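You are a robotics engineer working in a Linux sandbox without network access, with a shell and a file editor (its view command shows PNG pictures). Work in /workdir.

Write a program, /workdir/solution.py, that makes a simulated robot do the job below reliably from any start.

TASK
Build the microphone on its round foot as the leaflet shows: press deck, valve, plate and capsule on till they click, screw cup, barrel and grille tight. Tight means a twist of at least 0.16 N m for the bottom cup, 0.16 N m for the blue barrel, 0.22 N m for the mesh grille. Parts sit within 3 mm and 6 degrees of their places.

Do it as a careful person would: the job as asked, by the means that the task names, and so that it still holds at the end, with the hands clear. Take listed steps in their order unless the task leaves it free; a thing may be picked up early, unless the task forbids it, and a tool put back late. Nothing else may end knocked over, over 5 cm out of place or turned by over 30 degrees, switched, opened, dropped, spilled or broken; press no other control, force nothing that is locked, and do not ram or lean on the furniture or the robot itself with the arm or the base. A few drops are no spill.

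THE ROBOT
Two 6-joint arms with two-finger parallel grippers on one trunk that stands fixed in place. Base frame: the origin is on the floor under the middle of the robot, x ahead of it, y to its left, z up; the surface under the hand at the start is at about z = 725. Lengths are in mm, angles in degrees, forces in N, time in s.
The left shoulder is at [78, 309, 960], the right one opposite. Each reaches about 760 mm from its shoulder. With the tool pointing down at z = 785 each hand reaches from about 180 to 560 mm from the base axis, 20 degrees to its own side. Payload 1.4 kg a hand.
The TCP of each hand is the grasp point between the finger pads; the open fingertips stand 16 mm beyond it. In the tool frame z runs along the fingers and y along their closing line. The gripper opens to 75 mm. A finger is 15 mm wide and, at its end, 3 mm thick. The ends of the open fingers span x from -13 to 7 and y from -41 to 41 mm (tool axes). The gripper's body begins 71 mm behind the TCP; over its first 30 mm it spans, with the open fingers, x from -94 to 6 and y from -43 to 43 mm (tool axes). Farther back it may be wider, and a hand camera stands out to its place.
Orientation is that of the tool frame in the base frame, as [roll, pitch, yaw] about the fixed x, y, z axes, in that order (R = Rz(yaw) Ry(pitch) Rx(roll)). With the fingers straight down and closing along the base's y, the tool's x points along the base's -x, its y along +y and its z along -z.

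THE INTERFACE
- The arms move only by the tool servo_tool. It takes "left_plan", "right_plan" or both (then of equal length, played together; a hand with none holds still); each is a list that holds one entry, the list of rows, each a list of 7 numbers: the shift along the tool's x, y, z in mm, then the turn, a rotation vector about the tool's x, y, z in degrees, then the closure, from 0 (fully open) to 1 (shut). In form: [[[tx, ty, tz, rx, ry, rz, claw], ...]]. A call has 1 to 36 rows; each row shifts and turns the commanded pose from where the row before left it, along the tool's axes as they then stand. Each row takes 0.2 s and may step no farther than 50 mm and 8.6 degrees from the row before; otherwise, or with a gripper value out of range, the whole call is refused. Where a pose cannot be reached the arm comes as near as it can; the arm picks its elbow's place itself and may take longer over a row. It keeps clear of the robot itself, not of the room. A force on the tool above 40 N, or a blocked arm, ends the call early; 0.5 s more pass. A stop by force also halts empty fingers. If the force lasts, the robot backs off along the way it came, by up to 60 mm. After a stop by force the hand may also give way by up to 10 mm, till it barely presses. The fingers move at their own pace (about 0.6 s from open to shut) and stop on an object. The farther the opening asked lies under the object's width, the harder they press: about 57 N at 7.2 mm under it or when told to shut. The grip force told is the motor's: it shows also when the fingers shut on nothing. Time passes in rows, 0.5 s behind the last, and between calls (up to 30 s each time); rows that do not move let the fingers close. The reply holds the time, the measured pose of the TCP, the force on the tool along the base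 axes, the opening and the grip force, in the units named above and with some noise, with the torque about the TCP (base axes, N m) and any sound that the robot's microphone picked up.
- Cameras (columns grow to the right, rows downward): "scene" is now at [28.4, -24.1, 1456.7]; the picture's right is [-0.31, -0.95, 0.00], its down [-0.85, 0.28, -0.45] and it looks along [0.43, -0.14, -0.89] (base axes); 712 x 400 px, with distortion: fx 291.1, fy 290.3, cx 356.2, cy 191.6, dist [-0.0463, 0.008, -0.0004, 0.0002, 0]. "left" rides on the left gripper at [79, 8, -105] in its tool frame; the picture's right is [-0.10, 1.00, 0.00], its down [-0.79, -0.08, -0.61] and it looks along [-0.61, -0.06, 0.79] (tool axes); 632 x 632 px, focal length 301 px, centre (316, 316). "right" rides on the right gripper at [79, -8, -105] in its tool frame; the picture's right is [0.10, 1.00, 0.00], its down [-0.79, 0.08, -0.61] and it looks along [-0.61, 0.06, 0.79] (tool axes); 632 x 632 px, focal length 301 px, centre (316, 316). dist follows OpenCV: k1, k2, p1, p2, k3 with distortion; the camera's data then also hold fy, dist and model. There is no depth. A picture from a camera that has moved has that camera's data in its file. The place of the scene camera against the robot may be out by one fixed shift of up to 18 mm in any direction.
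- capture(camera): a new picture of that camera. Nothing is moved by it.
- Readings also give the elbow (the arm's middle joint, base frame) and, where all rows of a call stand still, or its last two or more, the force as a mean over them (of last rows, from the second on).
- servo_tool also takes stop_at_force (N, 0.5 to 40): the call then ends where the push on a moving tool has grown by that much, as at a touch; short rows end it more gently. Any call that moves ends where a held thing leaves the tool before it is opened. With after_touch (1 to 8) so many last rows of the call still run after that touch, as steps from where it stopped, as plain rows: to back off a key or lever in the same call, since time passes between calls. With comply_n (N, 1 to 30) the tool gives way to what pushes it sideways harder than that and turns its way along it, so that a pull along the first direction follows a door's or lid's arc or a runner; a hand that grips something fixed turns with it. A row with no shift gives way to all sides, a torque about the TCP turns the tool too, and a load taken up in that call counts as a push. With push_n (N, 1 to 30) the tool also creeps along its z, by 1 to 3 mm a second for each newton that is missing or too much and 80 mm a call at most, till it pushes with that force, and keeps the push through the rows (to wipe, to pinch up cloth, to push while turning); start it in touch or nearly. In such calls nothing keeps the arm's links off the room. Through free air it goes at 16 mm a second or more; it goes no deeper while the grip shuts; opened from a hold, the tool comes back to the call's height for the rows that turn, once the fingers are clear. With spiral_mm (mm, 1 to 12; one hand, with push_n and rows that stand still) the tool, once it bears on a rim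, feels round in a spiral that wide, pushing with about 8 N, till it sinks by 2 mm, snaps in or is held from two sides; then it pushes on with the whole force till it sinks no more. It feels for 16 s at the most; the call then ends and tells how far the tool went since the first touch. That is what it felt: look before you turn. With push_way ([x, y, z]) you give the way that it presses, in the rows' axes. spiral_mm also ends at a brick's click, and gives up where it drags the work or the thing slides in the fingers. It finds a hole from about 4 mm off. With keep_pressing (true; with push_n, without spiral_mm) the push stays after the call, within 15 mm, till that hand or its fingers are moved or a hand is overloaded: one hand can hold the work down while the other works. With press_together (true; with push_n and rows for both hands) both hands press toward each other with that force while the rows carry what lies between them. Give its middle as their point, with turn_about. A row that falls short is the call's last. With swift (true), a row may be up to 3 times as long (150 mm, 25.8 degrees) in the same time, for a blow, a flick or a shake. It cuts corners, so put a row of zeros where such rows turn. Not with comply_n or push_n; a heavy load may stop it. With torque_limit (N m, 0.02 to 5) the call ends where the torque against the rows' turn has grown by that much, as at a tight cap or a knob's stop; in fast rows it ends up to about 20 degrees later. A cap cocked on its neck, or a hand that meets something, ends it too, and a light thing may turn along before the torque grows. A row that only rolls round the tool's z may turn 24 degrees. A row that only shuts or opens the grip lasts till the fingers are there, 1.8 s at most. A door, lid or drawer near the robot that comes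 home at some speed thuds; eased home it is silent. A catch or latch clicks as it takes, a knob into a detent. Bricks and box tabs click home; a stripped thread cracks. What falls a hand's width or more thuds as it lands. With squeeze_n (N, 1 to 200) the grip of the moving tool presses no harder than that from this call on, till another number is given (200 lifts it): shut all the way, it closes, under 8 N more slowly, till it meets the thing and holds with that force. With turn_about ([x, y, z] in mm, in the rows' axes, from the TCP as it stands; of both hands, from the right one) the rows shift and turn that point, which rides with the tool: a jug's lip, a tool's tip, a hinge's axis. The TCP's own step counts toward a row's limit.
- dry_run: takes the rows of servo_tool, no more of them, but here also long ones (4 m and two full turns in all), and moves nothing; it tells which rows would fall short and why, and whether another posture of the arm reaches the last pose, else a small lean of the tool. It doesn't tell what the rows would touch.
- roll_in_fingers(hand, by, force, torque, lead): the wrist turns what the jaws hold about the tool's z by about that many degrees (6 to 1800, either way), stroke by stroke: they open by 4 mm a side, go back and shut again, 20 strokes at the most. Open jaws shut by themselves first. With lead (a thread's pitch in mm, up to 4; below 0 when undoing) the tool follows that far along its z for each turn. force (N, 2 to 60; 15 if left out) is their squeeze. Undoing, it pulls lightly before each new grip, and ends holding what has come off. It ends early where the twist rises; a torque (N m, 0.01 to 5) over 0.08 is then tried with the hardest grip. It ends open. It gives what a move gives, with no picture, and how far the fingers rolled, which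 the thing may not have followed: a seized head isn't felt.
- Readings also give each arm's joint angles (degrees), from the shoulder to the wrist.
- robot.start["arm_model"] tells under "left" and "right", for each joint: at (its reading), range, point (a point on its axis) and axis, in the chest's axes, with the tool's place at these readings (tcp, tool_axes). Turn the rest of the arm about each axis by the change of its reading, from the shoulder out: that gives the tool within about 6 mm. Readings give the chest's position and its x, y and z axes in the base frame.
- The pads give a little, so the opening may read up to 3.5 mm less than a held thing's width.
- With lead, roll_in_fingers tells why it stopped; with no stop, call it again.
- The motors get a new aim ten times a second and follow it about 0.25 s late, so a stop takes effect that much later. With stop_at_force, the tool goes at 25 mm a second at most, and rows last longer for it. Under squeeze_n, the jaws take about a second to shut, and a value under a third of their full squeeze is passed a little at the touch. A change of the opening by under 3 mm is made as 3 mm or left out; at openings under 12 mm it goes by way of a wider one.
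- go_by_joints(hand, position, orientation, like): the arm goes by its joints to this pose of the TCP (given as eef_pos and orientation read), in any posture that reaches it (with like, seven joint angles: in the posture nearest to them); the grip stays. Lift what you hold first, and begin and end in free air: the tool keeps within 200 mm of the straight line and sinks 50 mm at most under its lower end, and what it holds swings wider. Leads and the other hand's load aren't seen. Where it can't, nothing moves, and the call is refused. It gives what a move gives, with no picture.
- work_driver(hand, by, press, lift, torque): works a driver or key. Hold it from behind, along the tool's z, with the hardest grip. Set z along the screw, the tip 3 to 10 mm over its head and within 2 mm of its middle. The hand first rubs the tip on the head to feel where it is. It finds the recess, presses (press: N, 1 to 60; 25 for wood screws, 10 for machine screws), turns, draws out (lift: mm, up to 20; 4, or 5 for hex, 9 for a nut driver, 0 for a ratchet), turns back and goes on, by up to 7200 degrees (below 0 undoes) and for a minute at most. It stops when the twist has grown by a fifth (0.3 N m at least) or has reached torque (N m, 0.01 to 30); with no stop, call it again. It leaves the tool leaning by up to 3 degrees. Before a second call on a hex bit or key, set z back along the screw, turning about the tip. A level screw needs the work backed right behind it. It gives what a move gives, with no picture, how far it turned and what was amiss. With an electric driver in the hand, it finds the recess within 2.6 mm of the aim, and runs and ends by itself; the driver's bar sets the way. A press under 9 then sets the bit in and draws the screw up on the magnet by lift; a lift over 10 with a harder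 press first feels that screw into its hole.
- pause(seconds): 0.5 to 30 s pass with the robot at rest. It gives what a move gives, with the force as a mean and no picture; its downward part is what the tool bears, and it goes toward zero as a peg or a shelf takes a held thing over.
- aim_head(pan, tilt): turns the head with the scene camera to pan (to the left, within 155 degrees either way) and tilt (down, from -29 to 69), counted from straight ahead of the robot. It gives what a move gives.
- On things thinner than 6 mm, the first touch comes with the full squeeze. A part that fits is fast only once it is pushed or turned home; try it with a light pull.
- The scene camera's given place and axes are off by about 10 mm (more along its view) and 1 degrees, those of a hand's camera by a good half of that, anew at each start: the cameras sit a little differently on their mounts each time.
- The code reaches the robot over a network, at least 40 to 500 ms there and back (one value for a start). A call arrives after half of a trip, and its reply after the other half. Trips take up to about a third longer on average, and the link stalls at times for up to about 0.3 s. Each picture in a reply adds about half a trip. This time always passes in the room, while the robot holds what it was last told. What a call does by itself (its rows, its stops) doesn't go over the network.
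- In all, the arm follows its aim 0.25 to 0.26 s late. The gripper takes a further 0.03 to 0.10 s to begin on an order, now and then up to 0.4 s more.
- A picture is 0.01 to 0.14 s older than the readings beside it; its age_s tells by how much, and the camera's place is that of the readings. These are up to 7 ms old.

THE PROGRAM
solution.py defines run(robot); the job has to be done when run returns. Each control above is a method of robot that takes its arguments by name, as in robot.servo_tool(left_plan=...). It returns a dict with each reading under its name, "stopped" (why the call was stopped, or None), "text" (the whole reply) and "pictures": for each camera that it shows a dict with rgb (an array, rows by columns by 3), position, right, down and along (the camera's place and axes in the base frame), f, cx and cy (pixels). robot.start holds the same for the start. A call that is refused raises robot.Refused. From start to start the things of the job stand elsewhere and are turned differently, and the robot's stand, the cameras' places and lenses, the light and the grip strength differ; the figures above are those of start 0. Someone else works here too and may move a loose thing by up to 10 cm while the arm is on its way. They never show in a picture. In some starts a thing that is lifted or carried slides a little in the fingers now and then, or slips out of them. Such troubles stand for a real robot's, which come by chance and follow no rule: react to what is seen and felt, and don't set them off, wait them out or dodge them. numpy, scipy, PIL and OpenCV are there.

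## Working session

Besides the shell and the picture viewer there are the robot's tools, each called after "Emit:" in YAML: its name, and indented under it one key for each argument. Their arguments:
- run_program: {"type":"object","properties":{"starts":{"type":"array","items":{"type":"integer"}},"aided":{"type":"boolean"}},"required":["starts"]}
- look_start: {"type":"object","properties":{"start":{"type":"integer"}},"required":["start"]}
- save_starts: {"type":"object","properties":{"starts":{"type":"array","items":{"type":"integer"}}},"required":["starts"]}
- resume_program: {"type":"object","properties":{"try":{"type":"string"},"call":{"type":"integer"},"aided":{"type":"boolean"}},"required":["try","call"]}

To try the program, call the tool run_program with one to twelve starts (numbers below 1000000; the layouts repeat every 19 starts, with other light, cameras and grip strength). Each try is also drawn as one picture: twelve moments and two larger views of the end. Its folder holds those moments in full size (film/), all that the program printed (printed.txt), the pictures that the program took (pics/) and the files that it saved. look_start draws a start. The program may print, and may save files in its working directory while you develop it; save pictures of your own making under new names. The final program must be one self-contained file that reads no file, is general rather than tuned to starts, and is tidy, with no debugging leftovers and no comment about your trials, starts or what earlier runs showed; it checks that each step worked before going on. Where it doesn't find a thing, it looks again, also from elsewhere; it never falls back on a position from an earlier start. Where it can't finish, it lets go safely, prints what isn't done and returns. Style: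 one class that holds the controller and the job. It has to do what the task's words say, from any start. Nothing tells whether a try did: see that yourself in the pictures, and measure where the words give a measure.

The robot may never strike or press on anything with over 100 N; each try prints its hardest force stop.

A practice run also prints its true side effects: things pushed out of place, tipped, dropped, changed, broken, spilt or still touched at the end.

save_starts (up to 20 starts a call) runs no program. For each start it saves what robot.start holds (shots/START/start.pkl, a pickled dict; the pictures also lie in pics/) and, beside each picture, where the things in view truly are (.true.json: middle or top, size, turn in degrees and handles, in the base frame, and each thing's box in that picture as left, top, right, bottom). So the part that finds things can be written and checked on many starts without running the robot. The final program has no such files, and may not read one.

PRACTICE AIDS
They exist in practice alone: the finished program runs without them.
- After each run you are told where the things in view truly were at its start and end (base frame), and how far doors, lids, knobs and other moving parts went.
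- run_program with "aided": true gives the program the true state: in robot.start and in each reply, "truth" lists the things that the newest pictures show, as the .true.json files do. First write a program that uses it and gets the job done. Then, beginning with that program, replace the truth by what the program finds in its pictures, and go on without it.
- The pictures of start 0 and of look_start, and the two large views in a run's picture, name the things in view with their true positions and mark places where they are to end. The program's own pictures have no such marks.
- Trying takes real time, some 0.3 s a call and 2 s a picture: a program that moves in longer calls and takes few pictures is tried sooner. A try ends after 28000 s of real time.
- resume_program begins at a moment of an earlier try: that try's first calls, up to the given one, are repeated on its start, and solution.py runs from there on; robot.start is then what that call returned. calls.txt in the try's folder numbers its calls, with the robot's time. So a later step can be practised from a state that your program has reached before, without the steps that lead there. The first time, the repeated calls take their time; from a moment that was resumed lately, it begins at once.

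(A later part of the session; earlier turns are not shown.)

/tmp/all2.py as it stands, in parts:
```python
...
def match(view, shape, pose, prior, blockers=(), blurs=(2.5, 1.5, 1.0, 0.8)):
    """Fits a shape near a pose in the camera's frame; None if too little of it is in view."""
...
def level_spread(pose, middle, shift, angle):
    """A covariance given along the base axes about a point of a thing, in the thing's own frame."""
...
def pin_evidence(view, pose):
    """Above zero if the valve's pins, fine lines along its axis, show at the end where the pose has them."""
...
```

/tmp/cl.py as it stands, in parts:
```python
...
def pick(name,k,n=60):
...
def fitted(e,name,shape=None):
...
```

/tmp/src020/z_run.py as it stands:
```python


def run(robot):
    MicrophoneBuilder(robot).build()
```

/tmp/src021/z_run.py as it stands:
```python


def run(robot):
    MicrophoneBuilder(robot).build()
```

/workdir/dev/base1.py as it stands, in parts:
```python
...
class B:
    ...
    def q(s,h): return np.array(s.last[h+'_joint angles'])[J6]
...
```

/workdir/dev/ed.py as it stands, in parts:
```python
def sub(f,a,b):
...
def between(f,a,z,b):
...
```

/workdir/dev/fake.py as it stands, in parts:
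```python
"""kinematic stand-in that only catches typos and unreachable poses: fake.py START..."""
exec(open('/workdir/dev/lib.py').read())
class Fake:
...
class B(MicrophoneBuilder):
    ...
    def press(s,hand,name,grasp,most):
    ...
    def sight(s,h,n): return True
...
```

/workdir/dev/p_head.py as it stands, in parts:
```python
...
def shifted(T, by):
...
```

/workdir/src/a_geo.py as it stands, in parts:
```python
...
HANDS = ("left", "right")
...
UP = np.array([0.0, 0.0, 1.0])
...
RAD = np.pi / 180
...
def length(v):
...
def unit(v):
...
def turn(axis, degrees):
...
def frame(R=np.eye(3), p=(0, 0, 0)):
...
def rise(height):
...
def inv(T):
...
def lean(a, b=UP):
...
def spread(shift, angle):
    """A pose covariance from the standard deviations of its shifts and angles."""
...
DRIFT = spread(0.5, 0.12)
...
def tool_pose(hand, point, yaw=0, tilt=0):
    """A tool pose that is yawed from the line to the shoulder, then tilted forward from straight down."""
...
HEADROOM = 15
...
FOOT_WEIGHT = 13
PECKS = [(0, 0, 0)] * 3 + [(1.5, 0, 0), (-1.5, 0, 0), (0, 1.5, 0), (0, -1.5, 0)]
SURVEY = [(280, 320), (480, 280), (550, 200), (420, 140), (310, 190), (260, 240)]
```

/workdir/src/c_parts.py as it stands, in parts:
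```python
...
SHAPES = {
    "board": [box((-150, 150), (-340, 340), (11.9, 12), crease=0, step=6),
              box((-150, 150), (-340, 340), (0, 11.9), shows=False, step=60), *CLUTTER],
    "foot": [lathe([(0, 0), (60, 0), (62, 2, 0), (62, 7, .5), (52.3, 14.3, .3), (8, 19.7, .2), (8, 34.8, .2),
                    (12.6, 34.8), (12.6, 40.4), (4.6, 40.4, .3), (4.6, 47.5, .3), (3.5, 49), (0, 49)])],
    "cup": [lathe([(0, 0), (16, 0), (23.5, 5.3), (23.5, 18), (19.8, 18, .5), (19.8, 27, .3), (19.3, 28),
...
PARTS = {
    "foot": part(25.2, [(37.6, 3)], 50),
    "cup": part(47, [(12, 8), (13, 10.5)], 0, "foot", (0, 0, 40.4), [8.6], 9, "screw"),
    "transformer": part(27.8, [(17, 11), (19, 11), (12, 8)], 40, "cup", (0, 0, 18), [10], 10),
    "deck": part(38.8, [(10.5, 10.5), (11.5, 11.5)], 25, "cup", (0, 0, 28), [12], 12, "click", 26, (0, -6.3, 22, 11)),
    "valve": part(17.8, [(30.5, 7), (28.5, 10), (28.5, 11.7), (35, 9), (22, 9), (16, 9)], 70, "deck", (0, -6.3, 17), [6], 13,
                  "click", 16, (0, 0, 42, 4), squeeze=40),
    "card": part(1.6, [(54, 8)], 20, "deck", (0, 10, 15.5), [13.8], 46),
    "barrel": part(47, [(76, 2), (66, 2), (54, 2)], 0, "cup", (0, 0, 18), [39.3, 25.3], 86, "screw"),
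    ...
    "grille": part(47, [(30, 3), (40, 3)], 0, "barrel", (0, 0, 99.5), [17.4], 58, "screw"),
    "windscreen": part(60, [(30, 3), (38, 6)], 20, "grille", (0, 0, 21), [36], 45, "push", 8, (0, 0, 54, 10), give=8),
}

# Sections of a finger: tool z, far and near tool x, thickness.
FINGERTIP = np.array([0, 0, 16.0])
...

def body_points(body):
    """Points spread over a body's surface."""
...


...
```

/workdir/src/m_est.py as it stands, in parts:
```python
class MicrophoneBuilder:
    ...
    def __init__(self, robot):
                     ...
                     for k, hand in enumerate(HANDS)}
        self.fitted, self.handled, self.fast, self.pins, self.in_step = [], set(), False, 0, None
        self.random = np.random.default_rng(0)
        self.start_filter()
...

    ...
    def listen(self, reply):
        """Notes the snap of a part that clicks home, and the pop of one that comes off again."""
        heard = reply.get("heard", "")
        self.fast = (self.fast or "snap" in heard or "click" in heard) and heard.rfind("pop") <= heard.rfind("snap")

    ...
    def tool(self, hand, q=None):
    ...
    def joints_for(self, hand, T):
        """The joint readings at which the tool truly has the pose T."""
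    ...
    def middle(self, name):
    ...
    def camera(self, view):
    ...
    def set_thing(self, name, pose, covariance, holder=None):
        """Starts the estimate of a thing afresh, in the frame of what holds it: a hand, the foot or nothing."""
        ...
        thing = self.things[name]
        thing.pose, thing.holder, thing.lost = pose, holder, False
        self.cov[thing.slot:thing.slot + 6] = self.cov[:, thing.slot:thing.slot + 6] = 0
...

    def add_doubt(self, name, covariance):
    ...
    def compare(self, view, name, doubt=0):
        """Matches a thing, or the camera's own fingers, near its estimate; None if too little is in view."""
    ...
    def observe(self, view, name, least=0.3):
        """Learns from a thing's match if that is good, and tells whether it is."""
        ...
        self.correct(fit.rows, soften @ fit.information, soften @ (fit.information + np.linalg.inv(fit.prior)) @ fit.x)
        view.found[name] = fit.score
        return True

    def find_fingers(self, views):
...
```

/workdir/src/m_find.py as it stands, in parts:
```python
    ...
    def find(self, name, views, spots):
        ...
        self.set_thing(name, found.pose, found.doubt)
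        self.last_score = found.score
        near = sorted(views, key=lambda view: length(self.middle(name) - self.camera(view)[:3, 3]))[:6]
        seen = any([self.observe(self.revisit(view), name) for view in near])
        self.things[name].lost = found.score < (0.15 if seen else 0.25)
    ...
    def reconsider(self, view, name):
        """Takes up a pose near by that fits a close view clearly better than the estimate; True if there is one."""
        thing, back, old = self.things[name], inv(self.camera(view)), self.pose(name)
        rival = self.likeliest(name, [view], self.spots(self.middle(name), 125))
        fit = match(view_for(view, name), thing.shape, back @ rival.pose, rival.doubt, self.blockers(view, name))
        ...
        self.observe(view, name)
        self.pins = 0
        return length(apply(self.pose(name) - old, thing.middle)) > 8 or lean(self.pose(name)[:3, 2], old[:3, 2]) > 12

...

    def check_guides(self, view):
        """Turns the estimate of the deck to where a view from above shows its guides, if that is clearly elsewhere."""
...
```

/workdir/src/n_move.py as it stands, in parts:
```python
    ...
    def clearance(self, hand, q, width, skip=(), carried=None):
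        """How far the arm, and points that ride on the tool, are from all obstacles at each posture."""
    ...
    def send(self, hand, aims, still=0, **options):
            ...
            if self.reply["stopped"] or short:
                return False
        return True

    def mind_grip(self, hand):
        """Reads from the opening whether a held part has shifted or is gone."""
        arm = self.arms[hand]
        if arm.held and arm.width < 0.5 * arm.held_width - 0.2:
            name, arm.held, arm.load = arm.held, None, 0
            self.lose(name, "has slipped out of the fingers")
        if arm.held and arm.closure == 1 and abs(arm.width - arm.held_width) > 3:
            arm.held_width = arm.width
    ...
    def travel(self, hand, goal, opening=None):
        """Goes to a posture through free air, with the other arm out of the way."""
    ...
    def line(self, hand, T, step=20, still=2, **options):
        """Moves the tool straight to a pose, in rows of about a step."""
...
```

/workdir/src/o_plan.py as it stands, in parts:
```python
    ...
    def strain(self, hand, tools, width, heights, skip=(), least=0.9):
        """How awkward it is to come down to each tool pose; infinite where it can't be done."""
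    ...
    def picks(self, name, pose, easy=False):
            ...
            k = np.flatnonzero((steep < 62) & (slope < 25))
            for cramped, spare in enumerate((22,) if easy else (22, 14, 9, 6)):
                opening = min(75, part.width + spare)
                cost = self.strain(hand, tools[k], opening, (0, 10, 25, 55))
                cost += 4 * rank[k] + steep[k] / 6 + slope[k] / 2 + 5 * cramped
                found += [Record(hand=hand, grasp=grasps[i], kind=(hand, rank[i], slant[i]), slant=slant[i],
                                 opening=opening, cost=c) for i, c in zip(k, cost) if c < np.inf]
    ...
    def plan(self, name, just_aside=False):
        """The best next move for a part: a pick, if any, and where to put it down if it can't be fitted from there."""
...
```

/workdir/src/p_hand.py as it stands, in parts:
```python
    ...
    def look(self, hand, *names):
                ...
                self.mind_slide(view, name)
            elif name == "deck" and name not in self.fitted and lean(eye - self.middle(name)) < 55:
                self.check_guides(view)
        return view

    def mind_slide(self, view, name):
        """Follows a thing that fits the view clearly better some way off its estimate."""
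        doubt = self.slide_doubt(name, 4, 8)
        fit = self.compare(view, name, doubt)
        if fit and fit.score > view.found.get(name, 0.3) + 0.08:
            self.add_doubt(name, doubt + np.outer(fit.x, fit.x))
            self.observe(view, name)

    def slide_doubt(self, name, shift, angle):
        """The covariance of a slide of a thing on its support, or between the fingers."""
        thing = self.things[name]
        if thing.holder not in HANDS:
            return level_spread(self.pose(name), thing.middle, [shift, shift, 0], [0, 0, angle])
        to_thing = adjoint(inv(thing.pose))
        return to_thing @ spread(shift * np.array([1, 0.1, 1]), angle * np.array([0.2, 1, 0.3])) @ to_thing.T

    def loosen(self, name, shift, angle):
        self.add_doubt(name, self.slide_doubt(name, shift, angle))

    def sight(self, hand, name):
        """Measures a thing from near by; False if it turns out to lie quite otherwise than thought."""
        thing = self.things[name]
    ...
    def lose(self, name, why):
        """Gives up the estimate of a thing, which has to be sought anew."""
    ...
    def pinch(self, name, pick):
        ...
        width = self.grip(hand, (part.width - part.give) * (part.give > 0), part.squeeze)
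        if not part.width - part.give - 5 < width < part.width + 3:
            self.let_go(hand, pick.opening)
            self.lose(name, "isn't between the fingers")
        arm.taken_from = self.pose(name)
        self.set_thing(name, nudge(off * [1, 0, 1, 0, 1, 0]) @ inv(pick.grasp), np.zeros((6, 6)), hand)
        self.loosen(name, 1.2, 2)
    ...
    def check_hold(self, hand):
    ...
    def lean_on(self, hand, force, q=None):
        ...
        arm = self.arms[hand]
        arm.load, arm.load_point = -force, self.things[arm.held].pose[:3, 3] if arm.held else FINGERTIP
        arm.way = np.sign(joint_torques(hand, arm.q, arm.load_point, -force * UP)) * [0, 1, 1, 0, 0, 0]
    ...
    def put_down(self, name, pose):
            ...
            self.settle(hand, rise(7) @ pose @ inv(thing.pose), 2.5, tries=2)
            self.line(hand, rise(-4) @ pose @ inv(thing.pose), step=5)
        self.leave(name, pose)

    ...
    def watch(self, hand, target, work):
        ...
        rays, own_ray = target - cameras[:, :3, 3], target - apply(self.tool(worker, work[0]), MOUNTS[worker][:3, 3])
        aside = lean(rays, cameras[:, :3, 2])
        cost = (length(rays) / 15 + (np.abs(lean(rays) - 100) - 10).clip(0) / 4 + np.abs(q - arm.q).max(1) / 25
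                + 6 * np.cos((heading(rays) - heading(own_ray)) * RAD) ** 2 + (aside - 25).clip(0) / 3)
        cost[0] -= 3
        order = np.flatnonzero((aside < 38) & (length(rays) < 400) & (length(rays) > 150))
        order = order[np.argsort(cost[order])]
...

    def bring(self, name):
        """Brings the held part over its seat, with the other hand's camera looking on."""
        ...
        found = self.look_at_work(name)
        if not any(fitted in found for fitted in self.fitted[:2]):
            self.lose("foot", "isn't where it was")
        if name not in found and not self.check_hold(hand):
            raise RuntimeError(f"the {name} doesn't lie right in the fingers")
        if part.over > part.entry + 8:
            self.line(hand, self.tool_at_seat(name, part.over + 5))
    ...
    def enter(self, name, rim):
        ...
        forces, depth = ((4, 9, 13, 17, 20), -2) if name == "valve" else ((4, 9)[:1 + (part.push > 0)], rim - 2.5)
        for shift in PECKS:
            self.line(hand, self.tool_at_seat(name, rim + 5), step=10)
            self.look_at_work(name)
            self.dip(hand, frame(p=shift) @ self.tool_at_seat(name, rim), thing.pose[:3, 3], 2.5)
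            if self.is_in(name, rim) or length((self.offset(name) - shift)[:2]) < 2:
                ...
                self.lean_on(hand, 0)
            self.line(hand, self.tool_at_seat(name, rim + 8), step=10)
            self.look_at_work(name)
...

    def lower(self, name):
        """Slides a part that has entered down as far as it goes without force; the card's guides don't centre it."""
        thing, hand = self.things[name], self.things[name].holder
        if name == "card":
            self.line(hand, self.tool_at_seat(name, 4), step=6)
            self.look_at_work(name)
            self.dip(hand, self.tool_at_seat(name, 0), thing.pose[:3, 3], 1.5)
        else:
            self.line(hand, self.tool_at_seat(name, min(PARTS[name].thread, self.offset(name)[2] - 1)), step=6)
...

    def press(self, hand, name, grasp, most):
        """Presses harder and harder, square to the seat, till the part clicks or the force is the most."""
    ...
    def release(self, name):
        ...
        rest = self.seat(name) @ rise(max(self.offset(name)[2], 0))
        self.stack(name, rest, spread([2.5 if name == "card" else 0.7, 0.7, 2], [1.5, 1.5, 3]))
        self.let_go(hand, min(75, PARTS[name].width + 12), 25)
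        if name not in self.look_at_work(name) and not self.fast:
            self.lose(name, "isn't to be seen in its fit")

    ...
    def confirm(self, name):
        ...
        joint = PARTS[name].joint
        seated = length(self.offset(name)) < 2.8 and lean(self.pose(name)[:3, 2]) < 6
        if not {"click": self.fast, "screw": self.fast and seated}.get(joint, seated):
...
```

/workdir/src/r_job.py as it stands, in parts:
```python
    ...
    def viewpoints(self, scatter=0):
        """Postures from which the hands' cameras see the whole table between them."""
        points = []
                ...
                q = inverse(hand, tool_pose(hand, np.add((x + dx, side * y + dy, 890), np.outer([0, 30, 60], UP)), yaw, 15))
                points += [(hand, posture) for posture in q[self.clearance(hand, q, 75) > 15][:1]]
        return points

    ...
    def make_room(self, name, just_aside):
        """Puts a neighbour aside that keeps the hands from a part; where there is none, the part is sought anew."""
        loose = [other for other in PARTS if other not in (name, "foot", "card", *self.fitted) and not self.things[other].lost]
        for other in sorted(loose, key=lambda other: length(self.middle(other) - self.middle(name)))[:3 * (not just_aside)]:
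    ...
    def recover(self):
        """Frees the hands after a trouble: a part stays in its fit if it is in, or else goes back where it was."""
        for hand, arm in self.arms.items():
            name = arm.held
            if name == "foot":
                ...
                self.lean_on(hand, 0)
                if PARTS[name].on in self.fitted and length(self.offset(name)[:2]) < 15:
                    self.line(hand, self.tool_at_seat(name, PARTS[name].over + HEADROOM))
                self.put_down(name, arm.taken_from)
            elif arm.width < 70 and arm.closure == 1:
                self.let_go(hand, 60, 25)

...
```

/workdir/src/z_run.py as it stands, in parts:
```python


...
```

```bash
cd /workdir; cp -r src /tmp/src022; cat > /tmp/e3.py <<'E'
import sys; sys.path.insert(0,'/workdir/dev')
from ed import *
# ---- geometry and parts
sub('a_geo.py','PECKS = [(0, 0, 0)] * 3 + [(1.5, 0, 0), (-1.5, 0, 0), (0, 1.5, 0), (0, -1.5, 0)]',
 'PECKS = [(0, 0, 0), (0, 0, 0), (1, 0, 0), (-1, 0, 0), (0, 1.5, 0), (0, -1.5, 0), (2, 0, 0), (-2, 0, 0)]\nEND_FOR_END = frame(turn("x", 180), (0, 0, 45.6))')
sub('c_parts.py','"deck", (0, 10, 15.5), [13.8], 46)','"deck", (0, 10, 15.5), [9.5], 46)')
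sub('c_parts.py','"push", 8, (0, 0, 54, 10), give=8)','"push", 8, give=3.5)')
sub('c_parts.py','''def body_points(body):''','''def squeezed(name, way, width):
    """The shape of a soft part that is pressed to a width along a direction."""
    T = frame(np.eye(3) + min(width / PARTS[name].width - 1, 0) * np.outer(way, way))
    return [Record(**{**vars(body), "pose": T, "back": np.linalg.inv(T)}) for body in SHAPES[name]]


def body_points(body):''')
# ---- filter
sub('m_est.py','''        self.fitted, self.handled, self.fast, self.pins, self.in_step = [], set(), False, 0, None
''','''        self.fitted, self.handled, self.in_step = [], set(), None
        self.fast, self.fell, self.pins = False, False, 0
''')
sub('m_est.py','''        """Notes the snap of a part that clicks home, and the pop of one that comes off again."""
        heard = reply.get("heard", "")
''','''        """Notes the snap of a part that clicks home, the pop of one that comes off again, and the thud of a fall."""
        heard = reply.get("heard", "")
        self.fell |= "thud" in heard
''')
sub('m_est.py','thing.pose, thing.holder, thing.lost = pose, holder, False','thing.pose, thing.holder, thing.lost, thing.shape = pose, holder, False, SHAPES[name]')
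sub('m_est.py','''            return False
        soften = np.linalg.inv(np.eye(6) + fit.information @ fit.floor)
''','''            return False
        self.learn(view, name, fit)
        return True

    def learn(self, view, name, fit):
        soften = np.linalg.inv(np.eye(6) + fit.information @ fit.floor)
''')
sub('m_est.py','''        view.found[name] = fit.score
        return True
''','''        view.found[name] = fit.score
''')
# ---- finding
sub('m_find.py','''        self.last_score = found.score
''','''        self.last_score = found.score
        self.pins *= name != "valve"
''')
sub('m_find.py','''        thing, back, old = self.things[name], inv(self.camera(view)), self.pose(name)
''','''        thing, back = self.things[name], inv(self.camera(view))
''')
between('m_find.py','''        self.pins = 0
        return length''','''    def check_guides''','''        self.pins *= name != "valve"
        return True

    def weigh_ends(self, view):
        """Adds to the evidence that the valve's pins are at the end where its estimate has them."""
        seen, blockers = inv(self.camera(view)) @ self.pose("valve"), self.blockers(view, "valve")
        fits = [match(view, SHAPES["valve"], pose, level_spread(pose, END_FOR_END[:3, 3] / 2, 1.5, 2), blockers)
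                for pose in (seen, seen @ END_FOR_END)]
        if all(fits):
            broadside = np.sin(lean(inv(seen)[:3, 3]) * RAD) ** 2
            self.pins += broadside * (pin_evidence(view, seen) + 15 * (fits[0].score - fits[1].score))

    def check_pins(self, view):
        """Turns the estimate of a lying valve end for end if the evidence is against it; True if so."""
        thing = self.things["valve"]
        if thing.pose[2, 2] > 0.7:
            self.pins = 5
        if self.pins >= 0:
            return False
        self.pins, pose = -self.pins, thing.pose @ END_FOR_END
        self.set_thing("valve", pose, level_spread(pose, thing.middle, 2, 3))
        self.observe(view, "valve")
        return True

''')
# ---- moving
sub('n_move.py','''        if arm.held and arm.closure == 1 and''','''        if arm.held and PARTS[arm.held].give:
            thing = self.things[arm.held]
            thing.shape = squeezed(arm.held, unit(thing.pose[1, :3] * [1, 1, 0]), arm.width)
        if arm.held and arm.closure == 1 and''')
sub('n_move.py','"""Reads from the opening whether a held part has shifted or is gone."""','"""Reads from the opening whether a held part is gone, squeezed or has shifted."""')
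sub('o_plan.py','''            for cramped, spare in enumerate((22,) if easy else (22, 14, 9, 6)):
                opening = min(75, part.width + spare)
                cost = self.strain(hand, tools[k], opening, (0, 10, 25, 55))
                cost += 4 * rank[k] + steep[k] / 6 + slope[k] / 2 + 5 * cramped
''','''            for spare, least, cramped in OPENINGS[:1 if easy else None]:
                opening = min(75, part.width + spare)
                cost = self.strain(hand, tools[k], opening, (0, 10, 25, 55), least=least)
                cost += 4 * rank[k] + steep[k] / 6 + slope[k] / 2 + cramped
''')
sub('c_parts.py','''# Sections of a finger''','''# How much wider than a part the fingers open for it, the least room that they keep, and what that choice costs.
OPENINGS = [(22, 0.9, 0), (14, 0.9, 5), (9, 0.9, 10), (6, 0.9, 15), (6, -1.5, 80)]

# Sections of a finger''')
# ---- hands
between('p_hand.py','''            elif name == "deck" and name not in self.fitted''','''    def slide_doubt''','''            elif name == "deck" and name not in self.fitted and lean(eye - self.middle(name)) < 55:
                self.check_guides(view)
            if name == "valve" and name in view.found and name not in self.fitted:
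                self.weigh_ends(view)
        return view

    def mind_slide(self, view, name):
        """Follows a thing that fits the view clearly better some way off its estimate, or sunk or swung in the hand."""
        thing, doubt, score = self.things[name], self.slide_doubt(name, 4, 8), view.found.get(name, 0.3)
        best, kept = (score + 0.08, thing.pose, None), thing.pose
        tries = [(kept, doubt, 0)] + [(kept, 0, 0)] * (name not in view.found)
        if thing.holder == view.hand and score < 0.45:
            down = -self.tool(view.hand)[2, :3] * [1, 0, 1]
            tries += [(frame(turn("y", angle), drop * down) @ kept, doubt, 0.08)
                      for drop in (0, 14, 28) for angle in (0, -25, 25) if drop or angle]
        for thing.pose, more, handicap in tries:
            fit = self.compare(view, name, more)
            if fit and fit.score - handicap > best[0]:
                best = fit.score - handicap, thing.pose, fit
        _, thing.pose, fit = best
        if fit:
            self.add_doubt(name, doubt + np.outer(fit.x, fit.x))
            self.learn(view, name, fit)

''')
sub('p_hand.py','''        if not part.width - part.give - 5 < width < part.width + 3:''','''        if not max(part.width - part.give - 5, 0.35) < width < part.width + 3:''')
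sub('p_hand.py','''        arm.taken_from = self.pose(name)
''','''        arm.taken_from, arm.grasp = self.pose(name), pick.grasp
''')
sub('p_hand.py','''        arm.load, arm.load_point = -force, self''','''        drift = slice(arm.slot + 24, arm.slot + 30)
        self.cov[drift, drift] += DRIFT * (max(force, -arm.load) / 6) ** 2
        arm.load, arm.load_point = -force, self''')
sub('p_hand.py','''            self.line(hand, rise(-4) @ pose @ inv(thing.pose), step=5)
''','''            self.line(hand, rise(-3) @ pose @ inv(thing.pose), step=5)
        self.lean_on(hand, 0)
''')
sub('p_hand.py','aside = lean(rays, cameras[:, :3, 2])','aside = lean(rays + 18 * UP, cameras[:, :3, 2])')
sub('p_hand.py','(aside - 25).clip(0) / 3)','(aside - 18).clip(0) / 3)')
sub('p_hand.py','(aside < 38) & (length(rays) < 400) & (length(rays) > 150)','(aside < 32) & (length(rays) < 400) & (length(rays) > 160)')
sub('p_hand.py','''        if not any(fitted in found for fitted in self.fitted[:2]):
            self.lose("foot", "isn't where it was")
        if name not in found and not self.check_hold(hand):
            raise RuntimeError(f"the {name} doesn't lie right in the fingers")
''','''        if not any(found.get(fitted, 0) > (0.3 if k < 2 else 0.5) for k, fitted in enumerate(self.fitted)):
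            self.lose("foot", "isn't where it was")
        if not (name in found or self.check_hold(hand)) or not self.lies_well(name):
            raise RuntimeError(f"the {name} doesn't lie right in the fingers")
''')
sub('p_hand.py','''    def bring(self, name):''','''    def lies_well(self, name):
        """Whether the held part is the right way round and hasn't slid far; the card has to do as it is."""
        thing = self.things[name]
        slide = thing.pose @ self.arms[thing.holder].grasp
        slid = length(slide[:3, 3]) > 8 or lean(slide[:3, 2]) > 12
        return name == "card" or not (slid or name == "valve" and self.pins < 0)

    def bring(self, name):''')
sub('p_hand.py','''        for shift in PECKS:
            self.line(hand, self.tool_at_seat(name, rim + 5), step=10)
            self.look_at_work(name)
''','''        above = rim + (8 if name == "card" else 5)
        for peck in PECKS:
            self.line(hand, self.tool_at_seat(name, above), step=10)
            self.look_at_work(name)
            shift = self.seat(name)[:3, :3] @ peck
''')
sub('p_hand.py','self.line(hand, self.tool_at_seat(name, rim + 8), step=10)','self.line(hand, self.tool_at_seat(name, above + 3), step=10)')
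between('p_hand.py','''    def lower(self, name):''','''    def press(self''','''    def lower(self, name):
        """Slides a part that has entered down as far as it goes with little force."""
        part, hand = PARTS[name], self.things[name].holder
        self.line(hand, self.tool_at_seat(name, min(part.thread, self.offset(name)[2] - 1)), step=6)
        self.lean_on(hand, part.push if part.joint == "push" else 4)
        self.wiggle(hand)

''')
sub('p_hand.py','''spread([2.5 if name == "card" else 0.7, 0.7, 2], [1.5, 1.5, 3]))
        self.let_go(hand, min(75, PARTS[name].width + 12), 25)
        if name not in self.look_at_work(name) and not self.fast:
''','''spread([0.7, 0.7, 2], [1.5, 1.5, 3]))
        self.fell = False
        self.let_go(hand, min(75, PARTS[name].width + 12), 25)
        if (name not in self.look_at_work(name) or self.fell) and not self.fast:
''')
sub('p_hand.py','length(self.offset(name)) < 2.8 and','length(self.offset(name)) < 3 and')
# ---- job
sub('r_job.py','''                points += [(hand, posture) for posture in q[self.clearance(hand, q, 75) > 15][:1]]
        return points''','''                points += [(hand, posture) for posture in q[self.clearance(hand, q, 75) > 15][:1]]
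        return [point for point in points if not self.arms[point[0]].held]''')
sub('r_job.py','"""Postures from which the hands\' cameras see the whole table between them."""','"""Postures from which the free hands\' cameras see the whole table between them."""')
sub('r_job.py','''        """Puts a neighbour aside that keeps the hands from a part; where there is none, the part is sought anew."""
''','''        """Looks closely at a part that no hand gets at, and puts aside a neighbour that is in the way."""
        hand = HANDS[int(self.middle(name)[1] < 0)]
        with suppress(ValueError):
            self.travel(hand, self.joints_for(hand, tool_pose(hand, self.middle(name) + 100 * UP, tilt=10)), 75)
            if not self.sight(hand, name) or self.plan(name, just_aside)[0]:
                return
''')
sub('r_job.py','''                if PARTS[name].on in self.fitted and length(self.offset(name)[:2]) < 15:
                    self.line(hand, self.tool_at_seat(name, PARTS[name].over + HEADROOM))
                self.put_down(name, arm.taken_from)
''','''                if PARTS[name].on in self.fitted and length(self.offset(name)[:2]) < 15:
                    self.line(hand, rise(PARTS[name].over + HEADROOM - self.offset(name)[2]) @ self.tool(hand))
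                if name != "card":
                    self.put_down(name, arm.taken_from)
''')
sub('r_job.py','''a part stays in its fit if it is in, or else goes back where it was."""''','''a part stays in its fit if it is in, or else goes back where it was.

        The card, which wouldn't stand, stays in the hand."""''')
E
python /tmp/e3.py && sed -n '/def mount/,$p' src/p_hand.py; grep -n "def fetch" -A14 src/r_job.py; sed -n 1,80p dev/fake.py
```

```text
    def mount(self, name):
        """Fits a part, from wherever an earlier try has left it."""
        part, thing = PARTS[name], self.things[name]
        if not thing.holder:
            self.fetch(name)
        if thing.holder in HANDS:
            self.bring(name)
            self.fast = False
            for rim in part.rims:
                self.enter(name, rim)
        elif not (self.fast or part.top):
            self.retake(name)
        if thing.holder in HANDS:
            if not self.fast:
                self.lower(name)
            if part.joint == "click":
                self.press(thing.holder, name, inv(thing.pose), 26)
            if part.joint == "screw":
                self.screw(name)
            self.release(name)
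        if part.top and not self.fast:
            self.press_on_top(name)
        self.confirm(name)
99:    def fetch(self, name, just_aside=False):
100-        """Takes a part so that it can be fitted, putting it down for a new grasp where need be."""
101-        for _ in range(8):
102-            pick, place = self.plan(name, just_aside)
103-            if pick is None:
104-                self.make_room(name, just_aside)
105-            elif self.approach(name, pick):
106-                self.take(name, pick)
107-                if place is not None:
108-                    self.put_down(name, place)
109-                if place is None or just_aside:
110-                    return
111-        raise RuntimeError(f"no hand gets a good hold of the {name}")
112-
113-    def make_room(self, name, just_aside):
"""kinematic stand-in that only catches typos and unreachable poses: fake.py START..."""
exec(open('/workdir/dev/lib.py').read())
class Fake:
    class Refused(Exception): pass
    def __init__(s,n=0):
        s.start=pickle.load(open(f'/workdir/shots/0/start.pkl','rb'))
        s.st={k:v for k,v in s.start.items() if k not in('arm_model','truth','pictures')}; s.T={h:read_pose(s.start,h) for h in HANDS}; s.name='foot'; s.n=0; s.calls=0
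    def out(s,dt,**k):
        for h in HANDS:
            T=s.T[h]; s.st[h+'_eef_pos']=list(T[:3,3]); s.st[h+'_orientation']=list(Rotation.from_matrix(T[:3,:3]).as_euler('xyz',degrees=True))
        s.st['time']=round(s.st['time']+dt,1); s.calls+=1; return dict(s.st,**k)
    def servo_tool(s,**k):
        for h in HANDS:
            if h+'_plan' in k:
                rows=k[h+'_plan'][0]; assert 1<=len(rows)<=36
                if 'torque_limit' in k:
                    s.n+=1
                    if s.n%3==0: return s.out(1,stopped='torque')
                for r in rows:
                    assert length(r[:3])<=50 and length(r[3:6])<=8.6 and 0<=r[6]<=1,r
                    T=s.T[h]@nudge(np.r_[r[:3],np.radians(r[3:6])])
                    if joint_room(inverse(h,T))<-1: print('FAKE: short',inverse(h,T)); return s.out(1,stopped='x')
                    s.T[h]=T
                s.st[h+'_gripper_width']=max(75*(1-r[6]),PARTS[s.name].width if r[6]==1 else 0)
        return s.out(.2*len(rows)+.7,**({'heard':'snap'} if s.b.arms[h].load<-12 or s.b.arms[OTHER[h]].load<-12 else {}))
    def go_by_joints(s,hand,position,orientation,like):
        s.T[hand]=frame(Rotation.from_euler('xyz',orientation,degrees=True).as_matrix(),position); return s.out(1)
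class B(MicrophoneBuilder):
    def lead(s,h,q,w): return np.zeros(6)
    def look(s,hand,*n): return Record(found=dict.fromkeys(s.things,1))
    def press(s,hand,name,grasp,most):
        MicrophoneBuilder.press(s,hand,name,grasp,most)
        if most==26 and name!='valve' or name=='windscreen': s.fast=False
    def release(s,name):
        MicrophoneBuilder.release(s,name)
        if PARTS[name].top: s.fast=False
    def press_on_top(s,name):
        MicrophoneBuilder.press_on_top(s,name); s.txt.append('T'); s.fast=name!='windscreen'
    def sight(s,h,n): return True
    def survey(s):
        _,_,T=surveyed(s.no)
        for n in FULL:
            if n in T: s.set_thing(n,true_pose2(n,T[n]),spread(1,1))
            else: s.set_thing(n,frame(p=(450+len(s.things)*3,-300+40*len(s.things),737)),spread(1,1))
        s.set_thing('rack',s.pose('card'),spread(1,1))
    def pinch(s,name,p): s.robot.name=name; MicrophoneBuilder.pinch(s,name,p)
    def plan(s,name,*a):
        t=time.process_time(); p,to=MicrophoneBuilder.plan(s,name,*a); s.txt.append(f"{name[:4]}:{p.hand[0]}{p.slant:.0f}"+('' if to is None else '^' if to[2,2]>.9 else '_')); return p,to
    def tighten(s,h): MicrophoneBuilder.tighten(s,h); return True
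    def stroke_done(s,name,t):
        if s.robot.n%3==2: s.txt.append(f'({t:.0f})')
    def screw(s,name):
        MicrophoneBuilder.screw(s,name); s.lean_on(s.things[name].holder,0); s.things[name].pose=inv(s.tool(s.things[name].holder))@s.seat(name)
for no in map(int,sys.argv[1:]):
    f=Fake(); b=f.b=B(f); b.no=no; b.txt=[]; t0=time.time(); b.build(); print(no,' '.join(b.txt),'| sim',f.st['time'],'calls',f.calls,'cpu %.0f'%(time.time()-t0),flush=True)
```

```bash
cd /workdir; wc -l src/*; cat dev/tail.py; cat dev/build.py
```

```text
   219 src/a_geo.py
   111 src/b_solid.py
   143 src/c_parts.py
   151 src/d_vision.py
    98 src/e_search.py
   251 src/m_est.py
   145 src/m_find.py
   217 src/n_move.py
   119 src/o_plan.py
   425 src/p_hand.py
   188 src/r_job.py
     4 src/z_run.py
  2071 total


# ================================================================ development only
import pickle, time, zlib, base64, traceback
np.set_printoptions(precision=2, suppress=True, linewidth=220)
STD = {'stopped', 'text', 'time', 'chest position', 'chest axes', 'head pan, tilt', 'truth', 'pictures', 'taken', 'stops so far'}
FULL={'foot':'round microphone foot','cup':'bottom cup','transformer':'copper transformer','deck':'valve deck','valve':'slim glass valve','barrel':'blue barrel','plate':'capsule plate','capsule':'gold capsule','ring':'red trim ring','grille':'mesh grille','windscreen':'yellow windscreen','card':'green circuit card','board':'microphone parts board'}
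HEIGHT=dict(foot=49,cup=28,transformer=22,deck=30,valve=42,barrel=108,plate=23,capsule=40,ring=9,grille=66,windscreen=54,card=60,board=24)
STATE = None
MAXTROUBLE = 2
MAXTIME = 1800


class Rec:
    def __init__(s, r):
        s._lock = None; s.r = r; s.start = r.start; s.Refused = r.Refused; s.log = [('start', {}, r.start, None)]
        s.truth = {t['name']: t for t in r.start.get('truth', [])}; s.b = None; s.base = 0; s.notes = []; s.marks = {}; s.t = r.start.get('time', 0)
    def n(s): return s.base + len(s.log) - 1
    def __getattr__(s, n):
        def f(**k):
            if s.t > MAXTIME: raise TimeoutError
            st = s.b.dump(n == 'capture') if s.b else None
            o = getattr(s.r, n)(**k); s.log.append((n, k, dict(o, pictures={c: {a: b for a, b in p.items() if a != 'rgb'} for c, p in o.get('pictures', {}).items()}), st)); s.t = o.get('time', s.t)
            for t in o.get('truth', []): s.truth[t['name']] = t
            ex = {a: b for a, b in o.items() if a not in STD and not a.startswith(('left_', 'right_')) and 'joints allow' not in a}
            if ex or o['stopped']: print('   !', s.n(), n, o.get('time'), ex or o['stopped'])
            return o
        return f
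    def save(s):
        pickle.dump(s.log, open('log.pkl', 'wb')); pickle.dump(s.marks, open('marks.pkl', 'wb'))


class Dev(MicrophoneBuilder):
    def dump(s, full=True):
        import copy
        d = dict(arms={h: dict(vars(a)) for h, a in s.arms.items()})
        if full:
            d.update(cov=s.cov, things={n: dict({k: v for k, v in vars(t).items() if k not in ('shape', 'skin', 'hull', 'middle', 'radius', 'height')}) for n, t in s.things.items()},
                     rest={k: v for k, v in vars(s).items() if k not in ('robot', 'arms', 'things', 'cov', 'reply', 'views')})
        return copy.deepcopy(d)
    def load(s, d):
        for h, a in d['arms'].items(): vars(s.arms[h]).update(a)
        s.cov = d['cov'].copy(); s.things = {n: Record(**t, **vars(model_of(n))) for n, t in d['things'].items()}; vars(s).update(d['rest'])
    def mark(s, tag):
        r = s.robot; r.marks[tag] = dict(s.dump(), call=r.n(), reply={k: v for k, v in s.reply.items() if k not in ('pictures', 'arm_model')}, truth=dict(r.truth))
        print(f'== {tag} call {r.n()} t {r.t}'); s.last_mark = tag
    def true_pose(s, n):
        t = s.robot.truth[FULL[n]]
        R = turn('z', t['yaw'] + (90 if n == 'board' else 0)) @ turn('x', t['tilt'])
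        if n == 'barrel' and t['tilt'] > 60: R = turn('z', t['yaw']) @ turn('y', 90)
        return frame(R, t['centre']) @ rise(-HEIGHT[n] / 2)
    def init_from_truth(s, views):
        off = s.things['board'].pose @ inv(s.true_pose('board'))
        print('board', gap(s.true_pose('board'), s.things['board'].pose)[:3])
        for n in PARTS:
            if FULL[n] not in s.robot.truth: print('NO TRUTH', n); continue
            T = off @ s.true_pose(n)
            s.set_thing(n, T, level_spread(T, UP * HEIGHT[n] / 2, [3, 3, .7], [.5, .5, 3] if T[2, 2] > .99 else 3))
        for v in views:
            s.revisit(v)
            for n in PARTS:
                if n in s.things and length(s.middle(n) - s.camera(v)[:3, 3]) < 380: MicrophoneBuilder.observe(s, v, n, .4)
        for h in HANDS: s.fade_drift(h, 0)
    def tr(s, *names):
        for n in names:
            t = s.robot.truth.get(FULL[n])
            if t: print('   truth', n, t['centre'], 'yaw', t['yaw'], 'tilt', t['tilt'], t['foot_top_z'], {k: v for k, v in t.items() if k not in ('name', 'centre', 'yaw', 'tilt', 'foot_top_z', 'size', 'box')}, '| est', apply(s.pose(n), UP * HEIGHT[n] / 2), 'tilt %.1f' % lean(s.pose(n)[:3, 2]))
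    def rel(s, n, tag=''):
        X = inv(s.seat(n)) @ s.pose(n); h = s.things[n].holder
        print('   rel', tag, n, X[:3, 3], 'tilt', X[:2, 2] / RAD, 't', s.robot.t, *(['F', s.arms[h].force, s.reply[h + '_torque'], 'w', s.arms[h].width] if h in HANDS else []))
    def compare(s, view, name, *a):
        view.last = MicrophoneBuilder.compare(s, view, name, *a); return view.last
    def observe(s, view, name, *a, **k):
        X0 = inv(s.camera(view)) @ s.pose(name) if name not in HANDS else None
        r = MicrophoneBuilder.observe(s, view, name, *a, **k)
        if view.last is not None and hasattr(view, 'notes'):
            d = length(apply(inv(s.camera(view)) @ s.pose(name) - X0, s.things[name].middle)) if X0 is not None else 0
            view.notes.append(f"{name[:5]} {view.last.score:.2f}/{view.last.surprise:.0f}/{d:.1f}{'' if r else '!'}")
        return r
    def mind_slide(s, view, name):
        p = s.things[name].pose; MicrophoneBuilder.mind_slide(s, view, name); d = gap(p, s.things[name].pose)
        if np.abs(d).max() > 1e-6: print('   SLIDE', name, apply(s.things[name].pose - p, s.things[name].middle), d[3:] / RAD)
    def photograph(s, hand):
        v = MicrophoneBuilder.photograph(s, hand); v.notes = s.robot.notes = []; return v
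    def look(s, hand, *names, **k):
        r = MicrophoneBuilder.look(s, hand, *names, **k)
        print('   look', s.robot.n(), hand[0], ' '.join(s.robot.notes)); return r
    def find_board(s, views):
        import fcntl
        while not getattr(s.robot, '_lock', None):
            for k in range(3):
                f = open(f'/tmp/survey{k}.lock', 'w')
                try: fcntl.flock(f, fcntl.LOCK_EX | (fcntl.LOCK_NB if k < 2 or __import__('random').random() < 0 else 0)); s.robot._lock = f; break
                except OSError: f.close()
        return MicrophoneBuilder.find_board(s, views)
    def find(s, name, views, spots):
        r = MicrophoneBuilder.find(s, name, views, spots); t = s.robot.truth.get(FULL.get(name))
        s.finds = getattr(s, 'finds', []) + [f"{name[:4]}{s.last_score * 100:.0f}{'' if r else '!'}" + (lambda e: f" E{e:.0f}" if e > 9 else '')(length(apply(s.true_pose('board') @ inv(s.pose('board')), s.middle(name)) - t['centre']) if t and FULL['board'] in s.robot.truth else 0)]
        if name == 'stand' or len(views) < 12: print('   found', ' '.join(s.finds)); s.finds = []
        return r
    def reconsider(s, view, name):
        p, f = s.pose(name), view.found.get(name, 0); r = MicrophoneBuilder.reconsider(s, view, name)
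        if r or not f or (s.rival[1] or 0) > f + .07: print('   reconsider', name, r, 'was %.2f' % f, 'rival', np.array(s.rival, float), 'shift', apply(s.pose(name) - p, s.things[name].middle), 'turn %.0f' % lean(p[:3, 2], s.pose(name)[:3, 2]))
        return r
    def check_pins(s, view): r = MicrophoneBuilder.check_pins(s, view); print('   pins %.2f' % s.pins, r); return r
    def settle(s, hand, T, within, point=np.zeros(3), tries=6, dipping=False):
        n = s.robot.n(); m0 = s.corrections(hand, T, point, dipping)[1]; r = MicrophoneBuilder.settle(s, hand, T, within, point, tries, dipping)
        print(f'   settle {hand[0]} {s.robot.n() - n} calls miss {m0:.2f} -> {s.corrections(hand, T, point, dipping)[1]:.2f}', apply(T - s.tool(hand), point), 't', s.robot.t); return r
    def held(s, tag, hand):
        if s.arms[hand].held in PARTS and s.arms[hand].held != 'foot' and 'foot' in s.fitted: s.rel(s.arms[hand].held, tag)
    def press_on_top(s, name): print('   top press', name); MicrophoneBuilder.press_on_top(s, name); s.rel(name, 'topped'); s.tr(name, 'foot')
    def check_guides(s, view):
        p = s.pose('deck'); MicrophoneBuilder.check_guides(s, view); print('   guides turned %.0f' % heading((inv(p) @ s.pose('deck'))[:3, 0]))
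    def dip(s, hand, *a): r = MicrophoneBuilder.dip(s, hand, *a); s.held('dipped', hand); return r
    def wiggle(s, hand): s.held('pre-wiggle', hand); MicrophoneBuilder.wiggle(s, hand); s.held('wiggled', hand)
    def enter(s, name, rim): MicrophoneBuilder.enter(s, name, rim); s.rel(name, 'entered'); s.mark(name + '_in')
    def lean_on(s, hand, f, *a):
        r = MicrophoneBuilder.lean_on(s, hand, f, *a)
        if f > 9 and s.arms[hand].held: s.held(f'lean {f}', hand)
        elif f > 9: print('   lean', f, r, s.tool(hand)[:3, 3], s.arms[hand].force, s.reply[hand + '_torque'])
        return r
    def stroke_done(s, name, turned):
        a = s.arms[s.things[name].holder]; s.rel(name, f'stroke {turned:.0f} lag {(a.aim - a.motors)[5]:.1f}')
        if s.reply['stopped']: s.tr(name, 'foot')
    def twist_done(s, hand, roll):
        a = s.arms[hand]; T = s.robot.truth; f, p = T[FULL['foot']], T[FULL[a.held]]
        print(f'   twist {roll} J6 {a.motors[5]:.1f} lag {(a.aim - a.motors)[5]:.1f} F', a.force, s.reply[hand + '_torque'], 'foot', f['yaw'], f['centre'][:2], 'rel', (p['yaw'] - f['yaw']) % 360)
    def bring(s, name): s.tr(name); s.mark(name + '_held'); MicrophoneBuilder.bring(s, name)
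    def confirm(s, name): s.mark(name + '_left'); MicrophoneBuilder.confirm(s, name); s.mark(name + '_done')
    def place_foot(s, name): print('site', s.site); MicrophoneBuilder.place_foot(s, name); s.tr('foot'); s.mark('foot')
    def survey(s):
        try: MicrophoneBuilder.survey(s)
        finally: __import__('ctypes').CDLL('libc.so.6').malloc_trim(0); s.robot._lock and s.robot._lock.close()
        s.mark('surveyed')
    def recover(s):
        e = __import__('sys').exc_info(); print('TROUBLE', s.robot.n(), repr(e[1]), ' < '.join(f'{f.name}:{f.lineno}' for f in traceback.extract_tb(e[2])[::-1][:4])); s.mark(f'trouble{s.robot.n()}')
        s.troubles = getattr(s, 'troubles', 0) + 1
        if s.troubles > MAXTROUBLE: raise KeyError('too many troubles')
        MicrophoneBuilder.recover(s)
    def resume(s):
        if 'foot' not in s.fitted:
            for n in s.choose_site(): s.persist(s.put_aside, n)
            s.persist(s.place_foot, 'foot')
        for n in PARTS:
            if n not in s.fitted: s.persist(s.mount, n)
        s.withdraw(); print('> built', s.robot.t)
    def release(s, name): MicrophoneBuilder.release(s, name); s.rel(name, 'left'); s.tr(name, 'foot')
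    def grip(s, hand, *a, **k):
        r = MicrophoneBuilder.grip(s, hand, *a, **k); print('   grip', hand[0], a, r, s.reply[hand + '_gripper_force'], 't', s.robot.t); return r
    def plan(s, name, *a, **k):
        t = time.process_time(); p, to = MicrophoneBuilder.plan(s, name, *a, **k)
        if p is None: print('   plan', name, 'NONE'); return p, to
        X = s.pose(name) @ p.grasp
        print(f'   plan {name} {time.process_time() - t:.1f}s {p.hand} rank {p.kind[1]:.0f} slant {p.slant:.0f} steep {lean(-X[:3, 2]):.0f} open {p.opening:.0f} cost {p.cost:.0f}',
              'fit' if to is None else f'-> {"up" if to[2, 2] > .9 else "LIE"} {to[0, 3]:.0f},{to[1, 3]:.0f}')
        return p, to
    def watch(s, hand, target, *a, **k):
        t = time.process_time(); r = MicrophoneBuilder.watch(s, hand, target, *a, **k); ray = target - apply(s.tool(hand), MOUNTS[hand][:3, 3])
        print(f'   watch {hand} {r} {time.process_time() - t:.1f}s dist {length(ray):.0f} slope {lean(ray) - 90:.0f} bearing {heading(ray):.0f} q', s.arms[hand].q); return r


LINES, real, LOUD, LIMIT = [], print, ('CRASH', 'TROUBLE', '>'), 700
def run(robot):
    global print
    out = open('full.txt', 'w', buffering=1)
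    def print(*a, **k): LINES.append(' '.join(map(str, a))); out.write(LINES[-1] + '\n')
    robot = Rec(robot)
    try:
        if STATE:
            d = pickle.loads(zlib.decompress(base64.b64decode(STATE)))
            robot.start = dict(d['reply']); robot.base = d['call']; robot.truth = dict(d['truth']); robot.t = d['reply']['time']
        b = Dev(robot)
        if STATE: b.load(d)
        robot.b = b
        job(b)
    except Exception:
        print('CRASH', ' < '.join(f'{f.name}:{f.lineno}' for f in traceback.extract_tb(__import__('sys').exc_info()[2])[::-1]), repr(__import__('sys').exc_info()[1]))
    finally:
        print('> last mark', list(robot.marks)[-1:], robot.t, 'MB', __import__('resource').getrusage(0).ru_maxrss // 1024, 'cpu', round(time.process_time())); robot.save(); print = real; out.close()
        print('\n'.join(l[:(200 if l.startswith('CRASH') else 85)] for l in LINES if l.startswith(LOUD))[-LIMIT:])

"""build.py final | build.py JOBFILE [RUN MARK]"""
import sys,glob,pickle,zlib,base64
src=''.join(open(f).read() for f in sorted(glob.glob('/workdir/src/[a-y]_*.py')))
if sys.argv[1]=='final': src+=open('/workdir/src/z_run.py').read()
else:
    tail=open('/workdir/dev/tail.py').read()
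    if len(sys.argv)>2:
        d=pickle.load(open(glob.glob(f'/workdir/runs/{sys.argv[2]}*/marks.pkl')[0],'rb'))[sys.argv[3]]
        tail=tail.replace('STATE = None','STATE = '+repr(base64.b64encode(zlib.compress(pickle.dumps(d))).decode())); print('resume at call',d['call'])
    src+=tail+open(sys.argv[1]).read()
open('/workdir/solution.py','w').write(src); compile(src,'solution.py','exec'); print('built',src.count('\n'),'lines')
```

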